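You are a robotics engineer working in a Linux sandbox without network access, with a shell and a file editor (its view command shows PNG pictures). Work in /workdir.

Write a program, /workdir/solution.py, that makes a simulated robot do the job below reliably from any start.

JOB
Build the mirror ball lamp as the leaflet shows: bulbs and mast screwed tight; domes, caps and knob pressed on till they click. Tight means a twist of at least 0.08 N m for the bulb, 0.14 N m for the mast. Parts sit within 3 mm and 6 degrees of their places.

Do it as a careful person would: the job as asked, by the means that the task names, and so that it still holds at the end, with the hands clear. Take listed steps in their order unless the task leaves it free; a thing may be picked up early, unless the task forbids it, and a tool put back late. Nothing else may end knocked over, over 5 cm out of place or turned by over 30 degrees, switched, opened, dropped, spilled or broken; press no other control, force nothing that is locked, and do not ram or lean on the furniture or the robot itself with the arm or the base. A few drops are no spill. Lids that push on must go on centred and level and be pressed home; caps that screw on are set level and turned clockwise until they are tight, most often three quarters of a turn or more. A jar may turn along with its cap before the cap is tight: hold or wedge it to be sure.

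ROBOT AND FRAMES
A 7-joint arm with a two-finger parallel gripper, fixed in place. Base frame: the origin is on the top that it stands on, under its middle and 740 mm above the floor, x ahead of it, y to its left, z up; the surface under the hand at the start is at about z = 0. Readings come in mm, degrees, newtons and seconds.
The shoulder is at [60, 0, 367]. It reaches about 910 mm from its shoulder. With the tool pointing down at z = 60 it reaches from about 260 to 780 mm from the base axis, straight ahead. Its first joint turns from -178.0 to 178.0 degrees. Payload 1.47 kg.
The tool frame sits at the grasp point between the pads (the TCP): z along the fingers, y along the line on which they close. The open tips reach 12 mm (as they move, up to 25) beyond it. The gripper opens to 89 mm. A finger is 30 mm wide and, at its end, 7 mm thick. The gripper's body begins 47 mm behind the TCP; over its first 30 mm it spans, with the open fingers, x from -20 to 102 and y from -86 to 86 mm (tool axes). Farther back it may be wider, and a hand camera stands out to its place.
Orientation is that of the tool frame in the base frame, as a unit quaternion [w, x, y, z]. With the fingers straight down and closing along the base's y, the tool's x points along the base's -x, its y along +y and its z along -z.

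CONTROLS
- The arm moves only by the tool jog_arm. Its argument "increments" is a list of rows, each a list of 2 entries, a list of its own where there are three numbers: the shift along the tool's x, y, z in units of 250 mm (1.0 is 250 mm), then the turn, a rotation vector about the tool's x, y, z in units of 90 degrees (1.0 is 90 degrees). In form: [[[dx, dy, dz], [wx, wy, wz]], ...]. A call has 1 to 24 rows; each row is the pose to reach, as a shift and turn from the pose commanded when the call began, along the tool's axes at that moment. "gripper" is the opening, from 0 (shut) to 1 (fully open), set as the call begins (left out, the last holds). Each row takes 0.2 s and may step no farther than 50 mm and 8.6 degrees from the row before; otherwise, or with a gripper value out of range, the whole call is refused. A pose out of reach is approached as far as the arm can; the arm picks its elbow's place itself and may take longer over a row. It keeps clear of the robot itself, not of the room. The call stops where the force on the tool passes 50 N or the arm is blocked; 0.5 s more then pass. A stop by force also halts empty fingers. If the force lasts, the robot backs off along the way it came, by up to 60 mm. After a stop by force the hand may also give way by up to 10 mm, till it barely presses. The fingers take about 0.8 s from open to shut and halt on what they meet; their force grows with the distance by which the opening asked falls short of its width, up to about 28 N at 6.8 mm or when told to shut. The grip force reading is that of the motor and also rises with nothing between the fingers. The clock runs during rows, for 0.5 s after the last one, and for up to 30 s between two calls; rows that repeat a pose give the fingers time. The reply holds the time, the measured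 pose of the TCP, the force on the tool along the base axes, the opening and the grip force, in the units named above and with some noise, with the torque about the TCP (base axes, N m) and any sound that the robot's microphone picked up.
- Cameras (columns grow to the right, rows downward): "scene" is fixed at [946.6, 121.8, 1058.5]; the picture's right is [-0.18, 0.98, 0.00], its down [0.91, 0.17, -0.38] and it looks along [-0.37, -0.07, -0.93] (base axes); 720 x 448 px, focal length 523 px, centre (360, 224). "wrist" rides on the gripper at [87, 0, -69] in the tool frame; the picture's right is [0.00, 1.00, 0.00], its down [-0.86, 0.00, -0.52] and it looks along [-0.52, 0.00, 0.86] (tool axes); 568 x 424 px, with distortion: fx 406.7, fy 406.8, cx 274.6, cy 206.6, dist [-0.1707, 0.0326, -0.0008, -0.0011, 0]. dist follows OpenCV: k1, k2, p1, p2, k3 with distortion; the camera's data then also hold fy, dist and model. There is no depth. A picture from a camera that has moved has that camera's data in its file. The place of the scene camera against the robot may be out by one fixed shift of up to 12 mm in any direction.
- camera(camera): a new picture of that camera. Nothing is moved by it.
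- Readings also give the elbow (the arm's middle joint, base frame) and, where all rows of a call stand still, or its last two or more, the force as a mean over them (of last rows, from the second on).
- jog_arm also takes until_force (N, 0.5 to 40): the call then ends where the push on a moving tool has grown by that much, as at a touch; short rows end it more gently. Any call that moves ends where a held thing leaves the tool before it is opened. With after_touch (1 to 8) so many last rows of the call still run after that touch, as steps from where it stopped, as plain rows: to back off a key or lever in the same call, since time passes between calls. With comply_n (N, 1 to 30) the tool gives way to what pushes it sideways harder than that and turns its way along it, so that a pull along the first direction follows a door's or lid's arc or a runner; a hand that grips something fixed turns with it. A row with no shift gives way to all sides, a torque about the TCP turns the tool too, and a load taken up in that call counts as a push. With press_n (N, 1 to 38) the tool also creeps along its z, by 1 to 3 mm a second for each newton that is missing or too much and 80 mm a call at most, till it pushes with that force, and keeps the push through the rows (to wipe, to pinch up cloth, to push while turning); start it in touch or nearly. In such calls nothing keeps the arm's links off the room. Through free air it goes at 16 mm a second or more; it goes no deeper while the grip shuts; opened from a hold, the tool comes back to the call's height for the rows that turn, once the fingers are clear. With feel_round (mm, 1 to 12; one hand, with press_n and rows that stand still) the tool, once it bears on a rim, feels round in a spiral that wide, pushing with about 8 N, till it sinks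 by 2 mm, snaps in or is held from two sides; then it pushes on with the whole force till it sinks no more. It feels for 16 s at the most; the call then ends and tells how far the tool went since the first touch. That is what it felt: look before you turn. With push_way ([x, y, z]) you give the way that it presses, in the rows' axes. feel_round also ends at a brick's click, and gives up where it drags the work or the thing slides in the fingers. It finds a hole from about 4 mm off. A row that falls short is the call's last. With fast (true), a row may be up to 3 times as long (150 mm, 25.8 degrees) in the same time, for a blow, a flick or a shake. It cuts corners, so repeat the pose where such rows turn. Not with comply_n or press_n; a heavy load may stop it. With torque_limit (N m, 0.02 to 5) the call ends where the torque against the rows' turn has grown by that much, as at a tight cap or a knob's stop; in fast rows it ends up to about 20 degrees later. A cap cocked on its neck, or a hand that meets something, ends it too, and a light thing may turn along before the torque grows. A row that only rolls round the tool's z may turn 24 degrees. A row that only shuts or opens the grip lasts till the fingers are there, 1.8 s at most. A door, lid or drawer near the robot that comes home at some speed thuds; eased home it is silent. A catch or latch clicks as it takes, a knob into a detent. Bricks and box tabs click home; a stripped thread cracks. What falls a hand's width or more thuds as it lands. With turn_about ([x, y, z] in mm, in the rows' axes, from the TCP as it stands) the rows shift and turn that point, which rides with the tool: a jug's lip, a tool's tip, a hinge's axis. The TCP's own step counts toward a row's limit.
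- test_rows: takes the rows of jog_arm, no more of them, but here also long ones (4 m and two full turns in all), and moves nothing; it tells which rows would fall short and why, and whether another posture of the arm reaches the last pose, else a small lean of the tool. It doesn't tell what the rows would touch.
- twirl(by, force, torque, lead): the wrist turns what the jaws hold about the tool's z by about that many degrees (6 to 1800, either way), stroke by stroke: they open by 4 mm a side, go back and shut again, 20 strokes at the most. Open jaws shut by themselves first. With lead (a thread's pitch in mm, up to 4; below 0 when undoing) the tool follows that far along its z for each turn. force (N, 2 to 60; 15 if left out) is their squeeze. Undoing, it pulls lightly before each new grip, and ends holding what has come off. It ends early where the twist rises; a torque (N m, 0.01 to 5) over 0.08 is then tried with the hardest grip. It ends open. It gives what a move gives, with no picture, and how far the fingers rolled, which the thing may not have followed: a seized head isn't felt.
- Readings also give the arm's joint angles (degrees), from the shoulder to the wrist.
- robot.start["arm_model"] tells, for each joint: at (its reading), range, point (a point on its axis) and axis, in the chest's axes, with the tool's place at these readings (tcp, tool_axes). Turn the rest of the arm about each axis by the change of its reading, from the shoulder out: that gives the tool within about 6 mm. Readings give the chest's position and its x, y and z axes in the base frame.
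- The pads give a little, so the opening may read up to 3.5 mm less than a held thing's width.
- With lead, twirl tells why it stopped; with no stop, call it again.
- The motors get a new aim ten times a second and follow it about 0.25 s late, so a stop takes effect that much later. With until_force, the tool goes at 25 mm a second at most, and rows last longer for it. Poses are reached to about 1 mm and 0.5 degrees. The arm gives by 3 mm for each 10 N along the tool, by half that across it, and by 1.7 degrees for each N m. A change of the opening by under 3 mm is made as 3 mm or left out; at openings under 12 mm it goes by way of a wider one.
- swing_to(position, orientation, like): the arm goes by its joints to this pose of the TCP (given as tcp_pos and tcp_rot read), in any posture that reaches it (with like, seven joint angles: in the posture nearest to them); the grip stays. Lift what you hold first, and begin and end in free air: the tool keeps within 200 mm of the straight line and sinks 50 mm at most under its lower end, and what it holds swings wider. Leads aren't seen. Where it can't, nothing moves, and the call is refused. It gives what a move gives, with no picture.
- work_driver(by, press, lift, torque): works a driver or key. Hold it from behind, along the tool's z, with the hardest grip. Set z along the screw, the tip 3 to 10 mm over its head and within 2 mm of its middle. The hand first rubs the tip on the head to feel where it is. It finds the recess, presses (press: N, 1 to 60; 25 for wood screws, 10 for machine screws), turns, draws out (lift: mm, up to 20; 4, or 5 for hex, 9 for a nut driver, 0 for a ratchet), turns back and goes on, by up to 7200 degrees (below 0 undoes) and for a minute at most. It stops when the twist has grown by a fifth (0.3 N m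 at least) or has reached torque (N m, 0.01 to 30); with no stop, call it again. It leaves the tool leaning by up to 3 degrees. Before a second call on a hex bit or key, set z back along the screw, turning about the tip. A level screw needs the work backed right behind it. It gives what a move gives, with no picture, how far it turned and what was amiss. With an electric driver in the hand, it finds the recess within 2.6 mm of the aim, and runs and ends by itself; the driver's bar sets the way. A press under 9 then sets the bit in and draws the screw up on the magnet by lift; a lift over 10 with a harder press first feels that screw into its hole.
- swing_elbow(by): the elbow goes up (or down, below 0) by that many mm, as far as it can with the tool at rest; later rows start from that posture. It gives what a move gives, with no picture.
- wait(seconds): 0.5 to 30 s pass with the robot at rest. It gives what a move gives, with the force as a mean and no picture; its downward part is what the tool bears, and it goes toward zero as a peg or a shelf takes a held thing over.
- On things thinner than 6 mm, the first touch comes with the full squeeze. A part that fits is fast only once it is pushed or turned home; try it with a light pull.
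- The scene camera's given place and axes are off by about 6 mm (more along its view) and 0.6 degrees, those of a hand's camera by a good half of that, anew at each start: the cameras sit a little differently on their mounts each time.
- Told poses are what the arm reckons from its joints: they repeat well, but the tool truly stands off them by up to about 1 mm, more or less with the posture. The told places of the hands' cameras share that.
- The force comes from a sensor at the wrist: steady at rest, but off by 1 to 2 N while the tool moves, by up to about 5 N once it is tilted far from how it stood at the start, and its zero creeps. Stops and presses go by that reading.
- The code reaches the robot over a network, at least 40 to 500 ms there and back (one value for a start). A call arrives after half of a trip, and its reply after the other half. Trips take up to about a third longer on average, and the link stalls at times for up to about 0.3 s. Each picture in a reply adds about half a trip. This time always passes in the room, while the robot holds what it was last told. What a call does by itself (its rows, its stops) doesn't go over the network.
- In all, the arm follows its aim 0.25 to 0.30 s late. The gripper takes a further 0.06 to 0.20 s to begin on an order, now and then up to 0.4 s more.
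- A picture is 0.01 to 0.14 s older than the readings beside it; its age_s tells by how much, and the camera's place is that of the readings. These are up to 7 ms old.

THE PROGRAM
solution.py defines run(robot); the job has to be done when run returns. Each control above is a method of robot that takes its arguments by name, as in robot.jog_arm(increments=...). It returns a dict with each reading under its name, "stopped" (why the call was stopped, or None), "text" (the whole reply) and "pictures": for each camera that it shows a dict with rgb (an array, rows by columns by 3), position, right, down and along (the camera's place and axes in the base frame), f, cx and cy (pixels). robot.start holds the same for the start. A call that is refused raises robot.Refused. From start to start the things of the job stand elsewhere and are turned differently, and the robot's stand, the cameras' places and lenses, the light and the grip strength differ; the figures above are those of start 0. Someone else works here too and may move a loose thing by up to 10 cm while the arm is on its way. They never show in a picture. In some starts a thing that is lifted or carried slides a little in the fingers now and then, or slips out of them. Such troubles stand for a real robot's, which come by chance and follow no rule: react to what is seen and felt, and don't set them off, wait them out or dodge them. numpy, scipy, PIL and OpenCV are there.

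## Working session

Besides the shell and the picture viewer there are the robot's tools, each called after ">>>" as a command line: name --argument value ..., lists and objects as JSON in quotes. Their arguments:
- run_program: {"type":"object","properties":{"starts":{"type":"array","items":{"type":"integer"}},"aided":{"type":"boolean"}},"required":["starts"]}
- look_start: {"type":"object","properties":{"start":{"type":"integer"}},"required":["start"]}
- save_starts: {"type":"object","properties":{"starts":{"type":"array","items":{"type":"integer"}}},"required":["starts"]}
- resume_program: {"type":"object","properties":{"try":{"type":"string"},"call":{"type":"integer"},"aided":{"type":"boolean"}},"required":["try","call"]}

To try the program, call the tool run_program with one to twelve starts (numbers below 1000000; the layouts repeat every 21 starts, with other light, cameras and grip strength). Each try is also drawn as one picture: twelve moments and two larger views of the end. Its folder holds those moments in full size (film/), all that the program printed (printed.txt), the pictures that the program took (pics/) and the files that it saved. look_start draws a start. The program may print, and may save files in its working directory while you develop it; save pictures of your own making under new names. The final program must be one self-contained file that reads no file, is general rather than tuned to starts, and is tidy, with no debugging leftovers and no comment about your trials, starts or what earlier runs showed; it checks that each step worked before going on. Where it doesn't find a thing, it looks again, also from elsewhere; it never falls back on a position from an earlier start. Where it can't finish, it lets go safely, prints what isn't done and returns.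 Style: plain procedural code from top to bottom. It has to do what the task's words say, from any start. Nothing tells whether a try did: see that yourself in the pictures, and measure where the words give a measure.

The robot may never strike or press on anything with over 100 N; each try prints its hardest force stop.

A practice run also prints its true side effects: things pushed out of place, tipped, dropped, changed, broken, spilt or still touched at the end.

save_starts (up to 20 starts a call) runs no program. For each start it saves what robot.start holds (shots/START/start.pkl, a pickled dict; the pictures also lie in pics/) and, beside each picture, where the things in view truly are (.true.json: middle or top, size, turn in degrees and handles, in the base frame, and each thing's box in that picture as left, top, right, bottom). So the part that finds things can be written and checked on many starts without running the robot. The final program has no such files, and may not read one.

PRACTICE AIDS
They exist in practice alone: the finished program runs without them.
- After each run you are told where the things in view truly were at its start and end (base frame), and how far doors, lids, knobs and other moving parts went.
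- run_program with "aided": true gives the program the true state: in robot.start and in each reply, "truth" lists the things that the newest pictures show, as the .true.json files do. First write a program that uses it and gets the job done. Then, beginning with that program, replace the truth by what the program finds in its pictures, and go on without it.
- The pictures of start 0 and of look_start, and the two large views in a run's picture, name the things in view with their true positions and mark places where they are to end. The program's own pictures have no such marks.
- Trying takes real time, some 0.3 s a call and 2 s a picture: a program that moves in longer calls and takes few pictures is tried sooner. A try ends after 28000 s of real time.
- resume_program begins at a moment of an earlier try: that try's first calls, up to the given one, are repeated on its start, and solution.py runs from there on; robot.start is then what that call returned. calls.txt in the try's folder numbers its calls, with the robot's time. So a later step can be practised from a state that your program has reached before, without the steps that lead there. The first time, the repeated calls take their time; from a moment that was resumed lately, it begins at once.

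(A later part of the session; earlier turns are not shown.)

```bash
cd /workdir; ls; wc -l src/*.py; cat build.sh; free -m
```

```text
build.sh
ed.py
empty.py
exp.py
exp0.py
fake.py
lib0.py
meas.py
meas2.py
mont.py
off.py
ov.py
pics
runs
shots
smoke.py
sol.py
solution.py
src
start0
t_arm.py
t_big.py
t_det.py
t_hand.py
t_map.py
t_moves.py
t_outline.py
t_plan.py
t_pre.py
t_rect.py
t_refit.py
t_rel.py
t_shape.py
tmp
vw.py
    88 src/a_head.py
   100 src/b_parts.py
   122 src/c_arm.py
    98 src/c_room.py
   357 src/d_pictures.py
   176 src/e_finding.py
   166 src/f_motion.py
   246 src/g_looking.py
   207 src/h_planning.py
   200 src/i_handling.py
   291 src/j_building.py
    60 src/z_dbg.py
  2111 total
#!/bin/bash
# usage: build.sh experiment-file [checkpoint]
cd /workdir
cat src/[a-y]_*.py src/z_dbg.py > sol.py
cat sol.py $1 > solution.py
if [ -n "$2" ]; then echo "CKPT = '$(base64 -w0 $2)'" >> solution.py; fi
python3 -c "import ast;ast.parse(open('solution.py').read())"
               total        used        free      shared  buff/cache   available
Mem:            3984         345        3287          13         575        3639
Swap:              0           0           0
```

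```bash
cd /workdir; cat src/a_head.py src/b_parts.py src/c_arm.py src/c_room.py
```

```text
"""Builds the mirror ball lamp in the order of its leaflet.

Every part is a body of revolution. It is found by matching its outline in the pictures, stood upright where it lies,
taken from above, measured again between the fingers, and set on the lamp by sight and by feel.
Lengths are in mm, angles in degrees, forces in newtons. A pose is a 4 x 4 matrix.
"""
import functools
import itertools
import math

import cv2
import numpy as np
from scipy.sparse.csgraph import dijkstra
from scipy.spatial import ConvexHull
from scipy.spatial.transform import Rotation

UP = np.array([0.0, 0.0, 1.0])

# What the program knows about the robot and the room at the moment.
state = {}


class Trouble(Exception):
    """A step did not go as planned; the caller looks again and retries."""


# ---------------------------------------------------------------- geometry

def unit(v):
    v = np.asarray(v, float)
    return v / np.sqrt((v * v).sum(axis=-1, keepdims=True) + 1e-24)


def turn(axis, degrees):
    return Rotation.from_rotvec(unit(axis) * np.radians(degrees)).as_matrix()


def heading(degrees):
    return np.array([np.cos(np.radians(degrees)), np.sin(np.radians(degrees)), 0.0])


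def pose(position, axes=np.eye(3)):
    result = np.eye(4)
    result[:3, :3], result[:3, 3] = axes, position
    return result


def axes_from(z, x=None):
    """Axes with this z, and an x as near to the given one as can be."""
    z = unit(z)
    if x is None:
        x = UP if abs(z[2]) < 0.7 else heading(0)
    x = unit(x - z * (x @ z))
    return np.array([x, z[[1, 2, 0]] * x[[2, 0, 1]] - z[[2, 0, 1]] * x[[1, 2, 0]], z]).T


def inverse(frame):
    return pose(-frame[:3, :3].T @ frame[:3, 3], frame[:3, :3].T)


def apply(frame, points):
    return np.asarray(points, float) @ frame[:3, :3].T + frame[:3, 3]


def shifted(frame, shift):
    result = np.array(frame)
    result[..., :3, 3] += shift
    return result


def angle_between(a, b):
    return np.degrees(np.arccos(np.clip(np.sum(unit(a) * unit(b), axis=-1), -1, 1)))


def turn_vector(axes):
    return np.degrees(Rotation.from_matrix(axes).as_rotvec())


def turn_matrix(vector):
    return Rotation.from_rotvec(np.radians(vector)).as_matrix()


def swing_onto(a, b):
    """The shortest turn that takes direction a to direction b."""
    axis = np.cross(unit(a), unit(b))
    return turn(axis, angle_between(a, b)) if np.linalg.norm(axis) > 1e-9 else np.eye(3)


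# ---------------------------------------------------------------- the kit

# Each part's frame has its origin in the middle of its foot and z along its axis, pointing up in the finished lamp.
# outline: (radius, height) from foot to top; grip: the heights between which the fingers may take it;
# mouth: radius of the opening in its foot; bore: (radius, height) of a hole that shows from above;
# way: the heights of its foot over the table where it meets the lamp, where the hand lets it go, and in the end.
DOME = dict(outline=[(25, 0), (25, 60), (23.2, 66.8), (18.3, 72.2), (9.2, 74.8)], grip=(25, 60), count=1, mouth=23.2,
            way=(106, 41.5, 40.3), clicks=True)
PARTS = {
    "fuse": dict(outline=[(3.1, 0), (3.1, 32)], grip=(20, 32), count=1, colour="grey", way=(55, 40.3, 40.3)),
    "knob": dict(outline=[(10.5, 0), (10.5, 17), (9.5, 18.5)], grip=(0, 17), count=1, colour="grey", mouth=3.6,
                 way=(55, 44, 43), clicks=True),
    "fuse cap": dict(outline=[(12, 0), (12, 26.5)], grip=(0, 26), count=1, colour="orange", mouth=8.6,
                     way=(72.5, 50, 48.8), clicks=True),
    "reflector": dict(outline=[(19.4, 0), (19.4, 15)], grip=(0, 15), count=4, colour="grey", mouth=11.4,
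                      bore=(11.4, 2), way=(64.5, 48, 48)),
    "bulb": dict(outline=[(3.2, 0), (6.3, 2.7), (6.5, 16.8), (12.8, 30.2), (12.8, 50), (9.2, 55.2), (4, 57.8)],
                 grip=(30.5, 49.5), count=4, colour="grey", way=(64.5, 55.3, 48.3)),
    "mast": dict(outline=[(15, 0), (15, 21), (7, 21), (7, 45), (3, 45), (3, 160)], grip=(24, 45), count=1,
                 colour="grey", way=(60, 51.3, 48)),
    "blue dome": dict(DOME, colour="blue"),
    "green dome": dict(DOME, colour="green"),
    "yellow dome": dict(DOME, colour="yellow"),
    "red dome": dict(DOME, colour="red"),
    "collar": dict(outline=[(16, 0), (16, 13)], grip=(0, 13), count=1, colour="yellow", mouth=3.5, bore=(3.5, 12),
                   way=(208, 147, 92.5)),
    "ball": dict(outline=[(12, 0), (20, 4), (32.5, 15), (38.2, 27.5), (39, 38), (38.2, 47.3), (32.3, 60.5),
                          (20.3, 71.5), (10, 75), (10, 90)], grip=(76, 90), count=1, colour="grey", mouth=3.5,
                 bore=(3.5, 90), way=(208, 105, 105)),
    "top cap": dict(outline=[(8, 0), (8, 16), (7, 17.5)], grip=(0, 17), count=1, colour="purple", mouth=3.6,
                    way=(208, 198, 197), clicks=True),
}
MAST_NUT = (0, 21)

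# Places on the lamp's base, in its own frame.
SOCKETS = {"blue": (-70, 55), "green": (70, 55), "yellow": (70, -55), "red": (-70, -55)}
HOLDER, SHAFT, STUD = (0, 68), (0, -68), (0, 0)
PLATE_HALF, PLATE_TOP, SOCKET_TOP = (110, 95), 40.3, 64.5

# The steps of the leaflet: which part goes where.
STEPS = ([("fuse", HOLDER), ("knob", SHAFT), ("fuse cap", HOLDER)]
         + [(kind, spot) for kind in ("reflector", "bulb") for spot in SOCKETS.values()] + [("mast", STUD)]
         + [(f"{colour} dome", spot) for colour, spot in SOCKETS.items()]
         + [("collar", STUD), ("ball", STUD), ("top cap", STUD)])

# The wooden rack, in a frame under the fuse's hole.
RACK_HOLES = [(-61 - 58.0 * i, 0) for i in range(4)]
RACK_MIDDLE, RACK_HALF, RACK_TOP = -117.5, (142.5, 25.0), 18.0

# The plate of the robot's stand, and the pole on it.
STAND_MIDDLE, STAND_HALF, STAND_POLE = (-17.5, 42), (152.5, 170), (-130, 170)

# The leaflet leans back from its lower edge.
LEAFLET_HALF_WIDTH, LEAFLET_BACK, LEAFLET_TOP = 211.0, 149.0, 259.0


def length_of(kind):
    return PARTS[kind]["outline"][-1][1]


def radius_of(kind, height=None):
    """The part's radius at these heights (0 beyond its ends), or its largest."""
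    radii, heights = np.array(PARTS[kind]["outline"], float).T
    return radii.max() if height is None else np.interp(height, heights + 1e-3 * np.arange(len(radii)), radii, 0, 0)


def grip_width(kind, grip=None):
    return 2 * radius_of(kind, np.mean(grip or PARTS[kind]["grip"]))


def grip_point(kind, frame):
    return apply(frame, UP * np.mean(PARTS[kind]["grip"]))


def middle_of(kind, frame):
    return apply(frame, [0, 0, length_of(kind) / 2])


def resting_pose(kind, spot, rise, yaw):
    """The part on the table with its middle over spot, its axis pointing to yaw and rising by that angle."""
    up, along = np.sin(np.radians(rise)), np.cos(np.radians(rise))
    axis = heading(yaw) * along + UP * up
    outline = np.array(PARTS[kind]["outline"][2 if kind == "bulb" and 0 < rise < 45 else 0:], float)
    foot = np.array([spot[0], spot[1], 0.0]) - axis * [1, 1, 0] * length_of(kind) / 2
    return pose(foot + UP * (outline[:, 0] * along - outline[:, 1] * up).max(), axes_from(axis))


def resting_rises(kind, fallen):
    """The slopes of the axis at which a part is laid out, or may come to rest after a fall."""
    if kind == "bulb":
        return [-2, 22]
    if kind == "mast":
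        return [-4.3, 90]
    if kind == "fuse":
        return [0]
    if not fallen:
        return [90, 0] if "dome" in kind else [90]
    return [90, 0] if kind == "collar" else [90, 0, -25] if kind == "ball" else [90, 0, -90]


# ---------------------------------------------------------------- the arm's kinematics and shape

# Capsules round the links: link, two ends and radius, in the chest's axes with all joints at zero.
LINK_CAPSULES = [(3, (60, 0, 60), (60, 0, 240), 62), (4, (112, -75, 293), (50, -40, 400), 55),
                 (4, (35, 0, 400), (35, 0, 470), 50), (5, (35, 0, 470), (35, -70, 560), 38),
                 (5, (35, -70, 560), (35, -72, 635), 38), (6, (35, -50, 635), (35, 18, 635), 44),
                 (6, (-41, 0, 625), (-41, 0, 715), 42), (6, (35, 12, 635), (-41, 8, 630), 44)]


def learn_arm(model, chest):
    """Joint axes and the tool's pose with all joints at zero, from the robot's own description."""
    points, axes = np.array(model["point"], float), unit(model["axis"])
    tool = pose(model["tcp"], Rotation.from_matrix(np.array(model["tool_axes"]).T).as_matrix())
    for i in range(6, -1, -1):
        back = turn(axes[i], -model["at"][i])
        undo = pose(points[i] - back @ points[i], back)
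        points[i + 1:], axes[i + 1:], tool = apply(undo, points[i + 1:]), axes[i + 1:] @ back.T, undo @ tool
    balls = [(link, *(np.add(a, t * np.subtract(b, a)) + chest), radius) for link, a, b, radius in LINK_CAPSULES
             for t in np.linspace(0, 1, int(np.linalg.norm(np.subtract(b, a)) / 45) + 2)]
    state.update(joint_points=points + chest, joint_axes=axes, tool_at_zero=shifted(tool, chest),
                 joint_range=np.array(model["range"], float), link_balls=np.array(balls))


def link_frames(joints):
    """For rows of joint angles: how each of the seven links has moved from where it is at zero."""
    q = np.radians(joints)
    frames = np.zeros((len(q), 7, 4, 4))
    so_far = np.eye(4)
    for i in range(7):
        cross = np.cross(np.eye(3), state["joint_axes"][i])
        axes = np.eye(3) + np.sin(q[:, i, None, None]) * cross + (1 - np.cos(q[:, i, None, None])) * (cross @ cross)
        step = np.tile(np.eye(4), (len(q), 1, 1))
        step[:, :3, :3], step[:, :3, 3] = axes, state["joint_points"][i] - axes @ state["joint_points"][i]
        frames[:, i] = so_far = so_far @ step
    return frames


def tool_poses(joints):
    return link_frames(joints)[:, 6] @ state["tool_at_zero"]


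def solve_joints(targets, seeds, rounds=30, settle=0.25):
    """Damped least squares from the seeds. Spare freedom keeps the elbow up and the joints off their limits."""
    q = np.array(seeds, float)
    low, high = state["joint_range"].T + np.array([[5], [-5]])
    for i in range(rounds + 1):
        frames = link_frames(q)
        tools = frames[:, 6] @ state["tool_at_zero"]
        error = np.hstack([(targets[:, :3, 3] - tools[:, :3, 3]) / 300,
                           Rotation.from_matrix(targets[:, :3, :3] @ tools[:, :3, :3].transpose(0, 2, 1)).as_rotvec()])
        if i == rounds:
            break
        axes = np.einsum("njab,jb->nja", frames[:, :, :3, :3], state["joint_axes"])
        points = np.einsum("njab,jb->nja", frames[:, :, :3, :3], state["joint_points"]) + frames[:, :, :3, 3]
        jacobian = np.concatenate([np.cross(axes, tools[:, None, :3, 3] - points) / 300, axes], axis=2)
        wish = np.radians(np.clip(q, low + 20, high - 20) - q - q * [0, 0, 0.5, 0, 0.25, 0, 0])
        wish *= settle * (i < rounds - 6)
        rest = error - np.einsum("nja,nj->na", jacobian, wish)
        square = jacobian.transpose(0, 2, 1) @ jacobian + (0.01 if i < rounds - 8 else 0.0005) * np.eye(6)
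        step = np.degrees(wish + (jacobian @ np.linalg.solve(square, rest[..., None]))[..., 0])
        q += step * np.minimum(1, 25 / (np.abs(step).max(axis=1, keepdims=True) + 1e-9))
        q[:, :6] = np.clip(q[:, :6], low[:6], high[:6])
    if settle:
        q[:, 6] = (q[:, 6] + 180) % 360 - 180
    reached = (np.abs(error).max(axis=1) < 0.002) & (q[:, 6] >= low[6]) & (q[:, 6] <= high[6])
    return q, reached


def postures(targets):
    """For each tool pose the joint angles with the elbow up, and whether they reach it."""
    wrists = targets[:, :3, 3] - 247 * targets[:, :3, 2] - state["joint_points"][0]
    bearing, reach = np.arctan2(wrists[:, 1], wrists[:, 0]), np.hypot(wrists[:, 0], wrists[:, 1])
    seeds = np.zeros((len(targets), 7))
    seeds[:, 0], seeds[:, 1] = np.degrees(bearing), np.interp(reach, [150, 650], [-5, 60])
    seeds[:, 3] = np.interp(reach, [150, 650], [160, 60])
    outward = targets[:, 0, 2] * np.cos(bearing) + targets[:, 1, 2] * np.sin(bearing)
    seeds[:, 5] = np.degrees(np.arctan2(outward, targets[:, 2, 2])) % 360 - seeds[:, 1] - seeds[:, 3]
    local = tool_poses(seeds)[:, :3, :3].transpose(0, 2, 1) @ targets[:, :3, :3]
    seeds[:, 6] = np.degrees(np.arctan2(local[:, 1, 0] - local[:, 0, 1], local[:, 0, 0] + local[:, 1, 1]))
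    return solve_joints(targets, seeds)


def posture_cost(joints):
    """Small for postures far from the joints' limits, from a stretched or twisted arm, and from those that failed."""
    low, high = state["joint_range"].T
    near_limit = np.clip(30 - np.minimum(joints - low, high - joints), 0, None) / 25
    failed = sum(4 * np.exp(-(np.abs(joints - other).max(axis=1) / 20) ** 2) for other in state["shunned"])
    return ((near_limit ** 2).sum(axis=1) + (np.clip(np.abs(joints[:, 3] - 100) - 50, 0, None) / 15) ** 2
            + (joints[:, 2] / 70) ** 2 + (joints[:, 4] / 110) ** 2 + failed)


def tip_depth(width):
    """How far the finger tips reach beyond the TCP at this opening."""
    return np.sqrt(55 ** 2 - (width / 2 - 9) ** 2) - 29.9


def hand_balls(width):
    """Balls (x, y, z, radius) that fill the gripper at this opening, in the tool frame."""
    tip, half = tip_depth(width), width / 2
    finger = [(x, half + 3.7, tip - 3.7, 3.9) for x in (-11.5, -6, 0, 6, 11.5)]
    finger += [(x, half + 4.2, tip - 11, 4.6) for x in (-11, -4, 4, 11)]
    finger += [(x, half + 6.5, tip - depth, 7) for x in (-9, 0, 9) for depth in (21, 32)]
    finger += [(x, half + 9, tip - 47, 11) for x in (-5, 5)]
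    finger += [(0, half + 22, tip - 60, 11), (0, half + 31, tip - 78, 12), (0, half / 2 + 38, -82, 12)]
    body = [(0, y, -68, 23) for y in (9, 30)] + [(x, y, -95, 25) for x in (-5, 5) for y in (10, 28)]
    body += [(0, 13, -127, 37), (0, 44, -166, 13)] + [(-44, 7, z, 14) for z in (-92, -112)]
    one_side = np.array(finger + body, float)
    camera = [(92, 0, -79, 20), (68, 0, -100, 11), (50, 0, -113, 11)]
    return np.vstack([one_side, one_side * [1, -1, 1, 1], camera])


def place_balls(frames, balls):
    """Balls given in a frame, for many poses of that frame."""
    centres = np.einsum("nab,kb->nka", frames[:, :3, :3], balls[:, :3]) + frames[:, None, :3, 3]
    return np.concatenate([centres, np.broadcast_to(balls[:, 3:], (len(frames), len(balls), 1))], axis=2)


def arm_balls(joints):
    frames, balls = link_frames(joints), state["link_balls"]
    return np.concatenate([place_balls(frames[:, link - 1], balls[balls[:, 0] == link, 1:]) for link in (3, 4, 5, 6)], 1)


# ---------------------------------------------------------------- the room: how far things are from the robot

FAR = 80.0  # Distances beyond this are not told apart.
LAMP_POSTS = [(spot, radius, top) for spot in SOCKETS.values() for radius, top in ((11, SOCKET_TOP), (22, 48))]
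LAMP_POSTS += [(HOLDER, 8, 55), (SHAFT, 3, 55), (STUD, 3, 60), (STUD, 16, 48)]


def outside(beyond):
    """The distance to a solid, from how far a point lies beyond each of its faces."""
    return np.linalg.norm(np.maximum(beyond, 0), axis=-1) + np.minimum(beyond.max(axis=-1), 0)


def to_box(points, middle, half):
    return outside(np.abs(points - middle) - half)


def to_post(points, spot, radius, top):
    return outside(np.column_stack([np.linalg.norm(points[:, :2] - spot, axis=1) - radius, points[:, 2] - top]))


def distance_to(kind, points):
    """From points in a thing's own frame to its surface; below 0 inside."""
    if kind == "lamp":
        return np.min([to_box(points, (0, 0, 0), (*PLATE_HALF, PLATE_TOP))] + [to_post(points, *post) for post in LAMP_POSTS], 0)
    if kind == "rack":
        return to_box(points, (RACK_MIDDLE, 0, 0), (*RACK_HALF, RACK_TOP))
    if kind == "leaflet":
        face = points @ unit([0, -LEAFLET_TOP, LEAFLET_BACK])
        return np.maximum(to_box(points, (0, 100, 0), (LEAFLET_HALF_WIDTH, 100, LEAFLET_TOP)), face) - 3
    corners = np.array([(0, 0)] + PARTS[kind]["outline"] + [(0, length_of(kind))], float)
    spots, sides = np.column_stack([np.hypot(points[:, 0], points[:, 1]), points[:, 2]]), np.diff(corners, axis=0)
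    offsets = spots[:, None] - corners[:-1]
    along = np.clip((offsets * sides).sum(axis=2) / (sides ** 2).sum(axis=1), 0, 1)
    distance = np.linalg.norm(offsets - along[..., None] * sides, axis=2).min(axis=1)
    return np.where(spots[:, 0] < radius_of(kind, spots[:, 1]), -distance, distance)


def bounds_of(kind):
    """A ball round the thing, in its own frame."""
    if kind in PARTS:
        return np.array([0, 0, length_of(kind) / 2]), np.hypot(length_of(kind) / 2, radius_of(kind))
    return {"lamp": ([0, 0, 20], 150), "rack": ([RACK_MIDDLE, 0, 0], 146), "leaflet": ([0, 100, 130], 270)}[kind]


def part_balls(kind):
    """Balls along a part's axis that fill it, in its own frame."""
    heights = np.linspace(0.5, length_of(kind) - 0.5, int(length_of(kind) / 9) + 2)
    radii = radius_of(kind, heights)
    if kind == "ball":
        return np.array([(0, 0, 38, 39), (0, 0, 82, 12)], float)
    inset = np.minimum(0.6 * radii, length_of(kind) / 2)
    return np.column_stack([0 * heights, 0 * heights, np.clip(heights, inset, length_of(kind) - inset), radii])


def obstacles(skip=()):
    return [thing for thing in state["things"] if thing["pose"] is not None and thing is not state["held"]
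            and not any(thing is other for other in skip)]


def clearance(balls, things, table=True):
    """For each row of balls the least gap to these things and the table."""
    centres, radii = balls[..., :3].reshape(-1, 3), balls[..., 3].ravel()
    gaps = np.minimum(centres[:, 2] - radii, FAR) if table else np.full(len(radii), FAR)
    for thing in things:
        middle, size = bounds_of(thing["kind"])
        near = np.linalg.norm(centres - apply(thing["pose"], middle), axis=1) - size - radii < gaps
        local = apply(inverse(thing["pose"]), centres[near])
        gaps[near] = np.minimum(gaps[near], distance_to(thing["kind"], local) - radii[near])
    return gaps.reshape(balls.shape[:-1]).min(axis=-1)


def stand_clearance(balls):
    """The same for the robot's own stand and column."""
    centres = balls[..., :3].reshape(-1, 3)
    distance = np.min([to_box(centres, (*STAND_MIDDLE, 80), (*STAND_HALF, 21)), to_post(centres, (0, 0), 102, 70),
                       to_post(centres, (0, 0), 85, 450), to_post(centres, STAND_POLE, 30, 2000)], axis=0)
    return (distance.reshape(balls.shape[:-1]) - balls[..., 3]).min(axis=-1)


def loaded_hand():
    """Balls that fill the hand and what it holds, in the tool frame."""
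    balls = hand_balls(state["width"])
    if state["held"]:
        balls = np.vstack([balls, place_balls(state["in_hand"][None], part_balls(state["held"]["kind"]))[0]])
    return balls


def posture_clearance(joints):
    """How free the whole robot stands at these joint angles. Until the leaflet is found, it may be anywhere."""
    hand = place_balls(tool_poses(joints), loaded_hand())
    balls = np.concatenate([hand, arm_balls(joints)], axis=1)
    pole = np.linalg.norm(balls[..., :2] - STAND_POLE, axis=2) - balls[..., 3] - 65
    gaps = np.min([clearance(balls, obstacles()), stand_clearance(hand), pole.min(axis=1)], axis=0)
    if state["leaflet"]["pose"] is None:
        gaps = np.minimum(gaps, (balls[..., 2] - balls[..., 3]).min(axis=1) - LEAFLET_TOP)
    return gaps
```

```bash
cd /workdir; cat src/d_pictures.py
```

```text
# ---------------------------------------------------------------- pictures

TABLE_TINT = np.array([0.19, -0.20])
# Hue (degrees in the plane of log red/green and log blue/green), its spread, and the least saturation.
HUES = {"red": (-3, 28, 0.25), "orange": (-48, 17, 0.5), "yellow": (-82, 17, 0.36), "green": (-145, 40, 0.18),
        "blue": (120, 32, 0.24), "purple": (62, 28, 0.3), "tan": (-52, 24, 0.17)}


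def ramp(value, low, high):
    return np.clip((value - low) / (high - low), 0, 1)


def told_camera(picture):
    axes = np.column_stack([picture["right"], picture["down"], picture["along"]])
    return pose(picture["position"], Rotation.from_matrix(axes).as_matrix())


def log_tints(picture):
    """Per pixel: log brightness, log red/green and log blue/green."""
    logs = np.log(cv2.GaussianBlur(picture["rgb"].astype(np.float32), (0, 0), 0.8) + 4)
    return np.dstack([logs.mean(axis=2), logs[..., 0] - logs[..., 1], logs[..., 2] - logs[..., 1]])


def colour_cast(pictures):
    """How far a camera's colours are off, judged by the table, which is the commonest warm colour."""
    tints = np.vstack([log_tints(picture)[::2, ::2].reshape(-1, 3) for picture in pictures])
    warm = tints[(tints[:, 0] > 3.8) & (tints[:, 0] < 5.35) & (tints[:, 1] - tints[:, 2] > 0.22), 1:]
    counts, reds, blues = np.histogram2d(*warm.T, bins=60, range=[[-0.3, 0.9], [-0.9, 0.3]])
    i, j = np.unravel_index(cv2.GaussianBlur(counts, (0, 0), 1.5).argmax(), counts.shape)
    return np.median(warm[np.hypot(warm[:, 0] - reds[i], warm[:, 1] - blues[j]) < 0.1], axis=0) - TABLE_TINT


def make_view(picture, camera, balls):
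    """A picture made ready for matching. Pixels that the given balls (the robot) cover are marked as hidden."""
    view = dict(pose=told_camera(picture), hidden=np.zeros(picture["rgb"].shape[:2], bool), dist=picture.get("dist", np.zeros(5)),
                lens=np.array([[picture["f"], 0, picture["cx"]], [0, picture.get("fy", picture["f"]), picture["cy"]],
                               [0, 0, 1.0]]))
    if camera == "wrist":
        view["tool"] = view["pose"] @ inverse(state["told_mount"])
        view["pose"] = view["tool"] @ state["camera_mount"]
    light, red, blue = np.moveaxis(log_tints(picture) - np.r_[0, state["cast"][camera]].astype(np.float32), 2, 0)
    hue, saturation = np.degrees(np.arctan2(blue, red)), np.hypot(red, blue)
    warmth = (red * TABLE_TINT[0] + blue * TABLE_TINT[1]) / (TABLE_TINT @ TABLE_TINT)
    colours = {name: ramp(np.abs((hue - middle + 180) % 360 - 180), spread * 1.2, spread * 0.7)
               * ramp(saturation, least * 0.7, least * 1.2) * ramp(light, 2.2, 2.8)
               for name, (middle, spread, least) in HUES.items()}
    colours["grey"] = ramp(warmth, 0.75, 0.4) * ramp(saturation, 0.45, 0.3) * ramp(light, 2.9, 3.5)
    colours["table"] = ramp(np.hypot(red - TABLE_TINT[0], blue - TABLE_TINT[1]), 0.16, 0.1) * ramp(light, 3.0, 3.4)
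    colours["paper"] = ramp(warmth, 1.0, 0.75) * ramp(saturation, 0.4, 0.3) * ramp(light, 4.1, 4.6)
    tan = colours["tan"] * ramp(saturation, 0.7, 0.55) + 1e-4
    around = cv2.blur(light * tan, (121, 121)) / cv2.blur(tan, (121, 121))
    colours["wood"] = tan * ramp(light - around, 0.06, 0.2)
    view["colours"] = {name: colour.astype(np.float32) for name, colour in colours.items()}

    logs = np.log(cv2.GaussianBlur(picture["rgb"].astype(np.float32), (0, 0), 0.7) + 40)
    view["shades"] = logs @ np.array([[0.33, 0.34, 0.33], [1.6, -1.6, 0], [0.8, 0.8, -1.6]], np.float32).T
    dx, dy = (cv2.Sobel(view["shades"], cv2.CV_32F, *order, scale=1 / 8) for order in ((1, 0), (0, 1)))
    xx, xy, yy = (cv2.GaussianBlur((a * b).sum(axis=2), (0, 0), 0.9) for a, b in ((dx, dx), (dx, dy), (dy, dy)))
    view["noise"] = np.sqrt(np.median((xx + yy)[light > 3.8])) if (light > 3.8).any() else 0.01
    view["grain"] = np.dstack([xx - yy, 2 * xy]) / (xx + yy + 0.02 ** 2 + (2 * view["noise"]) ** 2)[..., None]
    view["hidden"] = cover(view, balls)
    view["rgb"] = picture["rgb"]  # DBG
    return view


def project(view, points):
    """Pixels of these points. Those behind the camera or far off to its side land outside the picture."""
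    local = (np.asarray(points, float) - view["pose"][:3, 3]) @ view["pose"][:3, :3]
    depth = np.maximum(local[..., 2], 1e-3)
    x, y = local[..., 0] / depth, local[..., 1] / depth
    k1, k2, p1, p2, k3 = view["dist"]
    square = np.minimum(x * x + y * y, 2.0)
    radial = 1 + square * (k1 + square * (k2 + square * k3))
    bent = np.stack([x * radial + 2 * p1 * x * y + p2 * (square + 2 * x * x),
                     y * radial + 2 * p2 * x * y + p1 * (square + 2 * y * y)], axis=-1)
    return np.clip(bent * view["lens"].diagonal()[:2] + view["lens"][:2, 2], -5000, 5000)


def pixel_size(view, point):
    return np.linalg.norm(point - view["pose"][:3, 3], axis=-1) / view["lens"][0, 0]


def cover(view, balls):
    """The mask of the pixels that these balls cover."""
    mask = np.zeros(view["hidden"].shape, np.uint8)
    depths = (balls[:, :3] - view["pose"][:3, 3]) @ view["pose"][:3, 2]
    for pixel, radius, depth in zip(project(view, balls[:, :3]), balls[:, 3], depths):
        if depth > 3 * radius:
            cv2.circle(mask, (round(pixel[0]), round(pixel[1])), round(radius * view["lens"][0, 0] / depth + 2), 1, -1)
    return mask.astype(bool)


def sample(image, pixels):
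    """The nearest pixels' values; those of the border outside the picture."""
    pixels = np.rint(pixels).astype(int)
    return image[np.clip(pixels[..., 1], 0, image.shape[0] - 1), np.clip(pixels[..., 0], 0, image.shape[1] - 1)]


def shown(view, pixels, hidden=None):
    height, width = view["hidden"].shape
    inside = (pixels[..., 0] > 2) & (pixels[..., 0] < width - 3) & (pixels[..., 1] > 2) & (pixels[..., 1] < height - 3)
    return inside & ~sample(view["hidden"] if hidden is None else hidden, pixels)


# ---------------------------------------------------------------- what things look like

LAMP_CIRCLES = [(31.15, PLATE_TOP), (25.1, PLATE_TOP), (11.15, SOCKET_TOP), (7, SOCKET_TOP - 0.7)]


def circle(middle, radius, count):
    angles = np.arange(count) * 2 * np.pi / count
    spokes = np.column_stack([np.cos(angles), np.sin(angles), np.zeros(count)])
    return np.asarray(middle, float) + radius * spokes, np.cross(UP, spokes)


def polygon(corners, spacing):
    points, tangents = [], []
    for a, b in zip(np.array(corners, float), np.roll(corners, -1, axis=0)):
        count = int(np.linalg.norm(b - a) / spacing)
        points.append(a + (np.arange(count)[:, None] + 0.5) / count * (b - a))
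        tangents.append(np.tile(unit(b - a), (count, 1)))
    return np.vstack(points), np.vstack(tangents)


def block(middle, half, top, foot=0.0):
    """Points along the upper and lower edges of a box."""
    corners = np.array([(-1, -1), (1, -1), (1, 1), (-1, 1)]) * half + middle
    return np.vstack([polygon(np.c_[corners, [height] * 4], 24)[0] for height in (foot, top)]
                     + [np.c_[corners, [height] * 4] for height in (foot, top)])


def pieces_of(kind):
    """Convex pieces that make up a thing, each as points in the thing's frame."""
    if kind == "lamp":
        return [block((0, 0), PLATE_HALF, PLATE_TOP)] + [
            np.vstack([circle((*spot, height), radius, 12)[0] for height in (PLATE_TOP, top)])
            for spot, radius, top in LAMP_POSTS]
    if kind == "rack":
        return [block((RACK_MIDDLE, 0), RACK_HALF, RACK_TOP)]
    if kind == "leaflet":
        top = np.linspace((-LEAFLET_HALF_WIDTH, LEAFLET_BACK, LEAFLET_TOP), (LEAFLET_HALF_WIDTH, LEAFLET_BACK, LEAFLET_TOP), 20)
        return [np.vstack([block((0, 90), (LEAFLET_HALF_WIDTH, 90), 0), top])]
    if kind == "stand":
        return [block(STAND_MIDDLE, STAND_HALF, 100, 60)] + [
            np.vstack([circle((0, 0, height), radius, 24)[0] for height in heights])
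            for radius, heights in ((102, (0, 60)), (70, (100, 300)))]
    rings = [circle((0, 0, height), radius, 20)[0] for radius, height in PARTS[kind]["outline"]]
    return [np.vstack(pair) for pair in zip(rings, rings[1:])]


def silhouettes(view, things, margin=1):
    """The mask of the pixels that these things cover, and so many more round them."""
    mask = np.zeros(view["hidden"].shape, np.uint8)
    for thing in things:
        for piece in pieces_of(thing["kind"]):
            points = apply(thing["pose"], piece)
            points = points[(points - view["pose"][:3, 3]) @ view["pose"][:3, 2] > 15]
            if len(points) > 2:
                cv2.fillConvexPoly(mask, cv2.convexHull(np.rint(project(view, points)).astype(np.int32)), 1)
    return cv2.dilate(mask, np.ones((2 * margin + 1,) * 2)) > 0


@functools.cache
def part_edges(kind, slant, distance, spacing):
    """The edges that a part shows, in its own frame: points, tangents and points just inside.

    The eye is on the side of x, at this distance from the part's middle and this angle from its axis.
    """
    part, eye = PARTS[kind], turn([0, 1, 0], slant) @ UP * distance + UP * length_of(kind) / 2
    profile = np.array([(0, 0)] + part["outline"] + [(0, length_of(kind))], float)
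    steps = np.diff(profile, axis=0)
    normals = unit(steps[:, ::-1] * [1, -1])
    distance = max(eye[0], 1e-6)
    rows = []  # radius, height, angle, tangent (outward, round, up), normal (outward, up)
    for i, (radius, height) in enumerate(profile[1:-1]):
        before, after = normals[i], normals[i + 1]
        if before[0] * after[1] - before[1] * after[0] > 0:
            count = int(2 * np.pi * radius / spacing) + 1
            angles = np.arange(count) * 2 * np.pi / count
            faces = [n[0] * (distance * np.cos(angles) - radius) + n[1] * (eye[2] - height) > 0 for n in (before, after)]
            keep = faces[0] | faces[1] if before @ after < 0.5 else faces[0] ^ faces[1]
            rows += [(radius, height, angle, 0, 1, 0, *unit(before + after)) for angle in angles[keep]]
    for start, step, normal in zip(profile, steps, normals):
        if normal[0] > 0.2:
            cosine = (start[0] - normal[1] * (eye[2] - start[1]) / normal[0]) / distance
            count = round(np.hypot(*step) / spacing) if abs(cosine) < 1 else 0
            rows += [(*(start + step * (k + 0.5) / count), side * np.arccos(cosine), -normal[1], 0, normal[0], *normal)
                     for k in range(count) for side in (-1, 1)]
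    radius, height, angle, t_out, t_round, t_up, n_out, n_up = np.array(rows).T[..., None]
    spokes = np.hstack([np.cos(angle), np.sin(angle), 0 * angle])
    points, tangents = radius * spokes + height * UP, t_out * spokes + t_round * np.cross(UP, spokes) + t_up * UP
    inner = points - (0.22 * radius + 1) * (n_out * spokes + n_up * UP)
    path = points[:, None] + unit(eye - points)[:, None] * np.array([2, 4, 7, 11, 16, 23, 32, 45])[:, None]
    keep = (np.hypot(path[..., 0], path[..., 1]) > radius_of(kind, path[..., 2]) - 0.8).all(axis=1)
    points, tangents = points[keep], tangents[keep]
    hole = (part.get("mouth"), 0) if eye[2] < 0 else part.get("bore") if eye[2] > length_of(kind) else None
    if hole and hole[0]:
        rim, rim_tangents = circle([0, 0, hole[1]], hole[0], int(2 * np.pi * hole[0] / spacing) + 4)
        top = rim + (eye - rim) * (length_of(kind) - hole[1]) / (eye[2] - hole[1]) * (hole[1] > 0)
        keep = np.hypot(top[:, 0], top[:, 1]) < radius_of(kind) - 1
        points, tangents = np.vstack([points, rim[keep]]), np.vstack([tangents, rim_tangents[keep]])
    return points, tangents, inner


def edges_of(kind, frame, view, spacing):
    """In the base frame: edge points, their tangents, and points that should have the thing's colour."""
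    if kind == "lamp":
        lines = [circle((x, y, height), radius, int(6.3 * radius / spacing)) for x, y in SOCKETS.values()
                 for radius, height in LAMP_CIRCLES]
        inner = np.zeros((0, 3))
    elif kind == "rack":
        corners = np.array([(-1, -1), (1, -1), (1, 1), (-1, 1)]) * RACK_HALF + [RACK_MIDDLE, 0]
        lines = [polygon(np.c_[corners, [RACK_TOP] * 4], spacing * 2)]
        lines += [circle((x, y, RACK_TOP), 7.6, int(60 / spacing)) for x, y in RACK_HOLES]
        inner = (lines[0][0] - [RACK_MIDDLE, 0, 0]) * [0.95, 0.7, 1] + [RACK_MIDDLE, 0, 0]
    elif kind == "leaflet":
        half, middle = LEAFLET_HALF_WIDTH, np.array([0, LEAFLET_BACK, LEAFLET_TOP]) / 2
        lines = [polygon([(-half, 0, 0), (half, 0, 0), (half, *middle[1:] * 2), (-half, *middle[1:] * 2)], spacing * 3)]
        inner = (lines[0][0] - middle) * 0.96 + middle
    else:
        x, y, z = (view["pose"][:3, 3] - middle_of(kind, frame)) @ frame[:3, :3]
        side = max(math.hypot(x, y), 1e-9)
        slant, distance = math.degrees(math.atan2(side, z)), math.hypot(side, z)
        points, tangents, inner = part_edges(kind, 2 * round(slant / 2), 1.07 ** round(math.log(distance, 1.07)), spacing)
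        frame = frame @ pose([0, 0, 0], [[x / side, -y / side, 0], [y / side, x / side, 0], [0, 0, 1]])
        lines = [(points, tangents)]
    points, tangents = (np.vstack(column) for column in zip(*lines))
    return apply(frame, points), tangents @ frame[:3, :3].T, apply(frame, inner)


def colour_map(view, kind):
    return view["colours"][PARTS[kind]["colour"] if kind in PARTS else "wood" if kind == "rack" else "paper"]


def edge_pixels(view, points, tangents):
    pixels = project(view, points)
    along = unit(project(view, points + 0.3 * tangents) - pixels)
    return pixels, np.column_stack([along[:, 1], -along[:, 0]])


def doubled(normals):
    """Directions with their angles doubled, as the grain map holds them."""
    return np.column_stack([normals[:, 0] ** 2 - normals[:, 1] ** 2, 2 * normals[:, 0] * normals[:, 1]])


# ---------------------------------------------------------------- fitting a pose to the edges

def edge_offsets(view, points, tangents, reach, hidden=None):
    """For the visible points: the point, its normal in the picture, the pixels to the nearest clear edge, a weight."""
    pixels, normals = edge_pixels(view, points, tangents)
    seen = shown(view, pixels, hidden)
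    points, pixels, normals = points[seen], pixels[seen], normals[seen]
    if not len(points):
        return points, normals, np.zeros(0), np.zeros(0)
    steps = np.arange(-reach - 1.5, reach + 1.6, 0.25)
    lines = (pixels[:, None] + normals[:, None] * steps[:, None]).astype(np.float32)
    shades = cv2.remap(view["shades"], lines[..., 0], lines[..., 1], cv2.INTER_LINEAR, borderMode=cv2.BORDER_REPLICATE)
    slope, steps = np.linalg.norm(shades[:, 4:] - shades[:, :-4], axis=2), steps[2:-2]
    peaks = (slope >= np.roll(slope, 1, axis=1)) & (slope >= np.roll(slope, -1, axis=1)) & (np.abs(steps) <= reach)
    best = (np.sqrt(slope) * peaks * np.exp(-0.5 * (steps / reach) ** 2)).argmax(axis=1)
    strength = (slope * peaks)[np.arange(len(best)), best]
    share = np.clip(slope - 0.7 * strength[:, None], 0, None) * (np.abs(steps - steps[best, None]) < 1.1)
    offsets = (share * steps).sum(axis=1) / (share.sum(axis=1) + 1e-9)
    facing = ramp((sample(view["grain"], pixels + normals * offsets[:, None]) * doubled(normals)).sum(axis=1), 0, 0.6)
    return points, normals, offsets, facing * ramp(strength, 1.5 * view["noise"], 1.5 * view["noise"] + 0.04)


def likeness(view, kind, frame, hidden=None):
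    """How well the picture shows this thing there: (edges, colour, share of it in view), each up to 1."""
    points, tangents, inner = edges_of(kind, frame, view, 1.5)
    _, _, offsets, weights = edge_offsets(view, points, tangents, 2.5, hidden)
    if len(offsets) < 8:
        return 0.0, 0.0, 0.0
    slack = 0.8 + 0.3 / pixel_size(view, frame[:3, 3])
    inner = project(view, inner)
    inner = inner[shown(view, inner, hidden)]
    return (np.mean(weights * np.exp(-0.5 * (offsets / slack) ** 2)),
            sample(colour_map(view, kind), inner).mean() if len(inner) else 1.0, len(offsets) / len(points))


def ring_offsets(view, frame, reach, hidden):
    """The same for the middle lines of the lamp's coloured rings, which can be told from much farther off."""
    rows = []
    for colour, spot in SOCKETS.items():
        points, tangents = circle((*spot, PLATE_TOP), 28.15, 60)
        points = apply(frame, points)
        pixels, normals = edge_pixels(view, points, tangents @ frame[:3, :3].T)
        seen = shown(view, pixels, hidden)
        half_band = 2.85 / pixel_size(view, points[0])
        steps = np.linspace(-1, 1, 41) * (reach + half_band + 1)
        band = sample(view["colours"][colour], pixels[seen, None] + normals[seen, None] * steps[:, None])
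        width = band.sum(axis=1) * (steps[1] - steps[0]) / (2 * half_band)
        rows.append((points[seen], normals[seen], band @ steps / (band.sum(axis=1) + 1e-6),
                     ramp(width, 0.3, 0.7) * ramp(width, 2.0, 1.6)))
    return [np.concatenate(column) for column in zip(*rows)]


def offsets_of(view, kind, frame, reach, hidden=None):
    if kind == "lamp" and reach > 3:
        return ring_offsets(view, frame, reach, hidden)
    return edge_offsets(view, *edges_of(kind, frame, view, 1.5)[:2], reach, hidden)


def nudged(frame, twist):
    """The frame shifted (mm) and turned (degrees) in its own axes."""
    return frame @ pose(twist[:3], turn_matrix(twist[3:]))


def edge_motion(view, points, normals, frame):
    """The pixels by which the edge points move along their normals for each unit of a twist in this frame."""
    axes = frame[:3, :3].T[:, None]
    moves = np.concatenate([axes + 0 * points, np.radians(np.cross(axes, points - frame[:3, 3]))])
    return ((project(view, points + 0.1 * moves) - project(view, points)) * normals).sum(axis=2).T / 0.1


def robust_step(motion, offsets, weights, reach, moved, spread):
    """The change of the unknowns that brings the model onto the edges, held back by how far they may stray."""
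    step, prior = np.zeros(len(spread)), np.diag(1 / np.square(spread))
    for scale in (reach, reach / 2, reach / 3, reach / 4):
        trust = weights / (1 + ((offsets - motion @ step) / scale) ** 2) ** 2 * 0.5
        step = np.linalg.solve(motion.T @ (motion * trust[:, None]) + prior,
                               motion.T @ (offsets * trust) - prior @ moved)
    return step


def fit_pose(views, kind, frame, spread, pivot=None, reach=4, masks=None):
    """The pose near frame that fits the pictures. spread: how far it may stray, in the axes of pivot."""
    if pivot is None:
        pivot = pose(middle_of(kind, frame) if kind in PARTS else frame[:3, 3])
    local, moved = inverse(pivot) @ frame, np.zeros(6)
    for reach in (reach, 0.7 * reach + 0.6, 0.4 * reach + 1.2, 2, 2):
        rows = []
        for view, hidden in zip(views, masks or [None] * len(views)):
            points, normals, offsets, weights = offsets_of(view, kind, frame, reach, hidden)
            rows.append((edge_motion(view, points, normals, shifted(pivot, pivot[:3, :3] @ moved[:3])), offsets, weights))
        moved += robust_step(*(np.concatenate(column) for column in zip(*rows)), reach, moved, spread)
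        frame = nudged(pivot, moved) @ local
    return frame


def calibrate(views, lamp):
    """Corrects the place of the hand's camera on its mount, from pictures of the lamp. Gives the lamp's pose."""
    spread = np.array([4, 4, 4, 0.6, 0.6, 0.6, 10, 10, 1, 0.15, 0.15, 4])
    first_mount, first_lamp, moved = state["camera_mount"], lamp, np.zeros(12)
    for reach in (14, 12, 9, 6, 4, 2.5, 2, 2):
        rows = []
        for view in views:
            points, normals, offsets, weights = offsets_of(view, "lamp", lamp, reach)
            motion = [-edge_motion(view, points, normals, view["pose"]), edge_motion(view, points, normals, lamp)]
            rows.append((np.hstack(motion), offsets, weights))
        moved += robust_step(*(np.concatenate(column) for column in zip(*rows)), reach, moved, spread)
        state["camera_mount"], lamp = nudged(first_mount, moved[:6]), nudged(first_lamp, moved[6:])
        for view in views:
            view["pose"] = view["tool"] @ state["camera_mount"]
    return lamp
```

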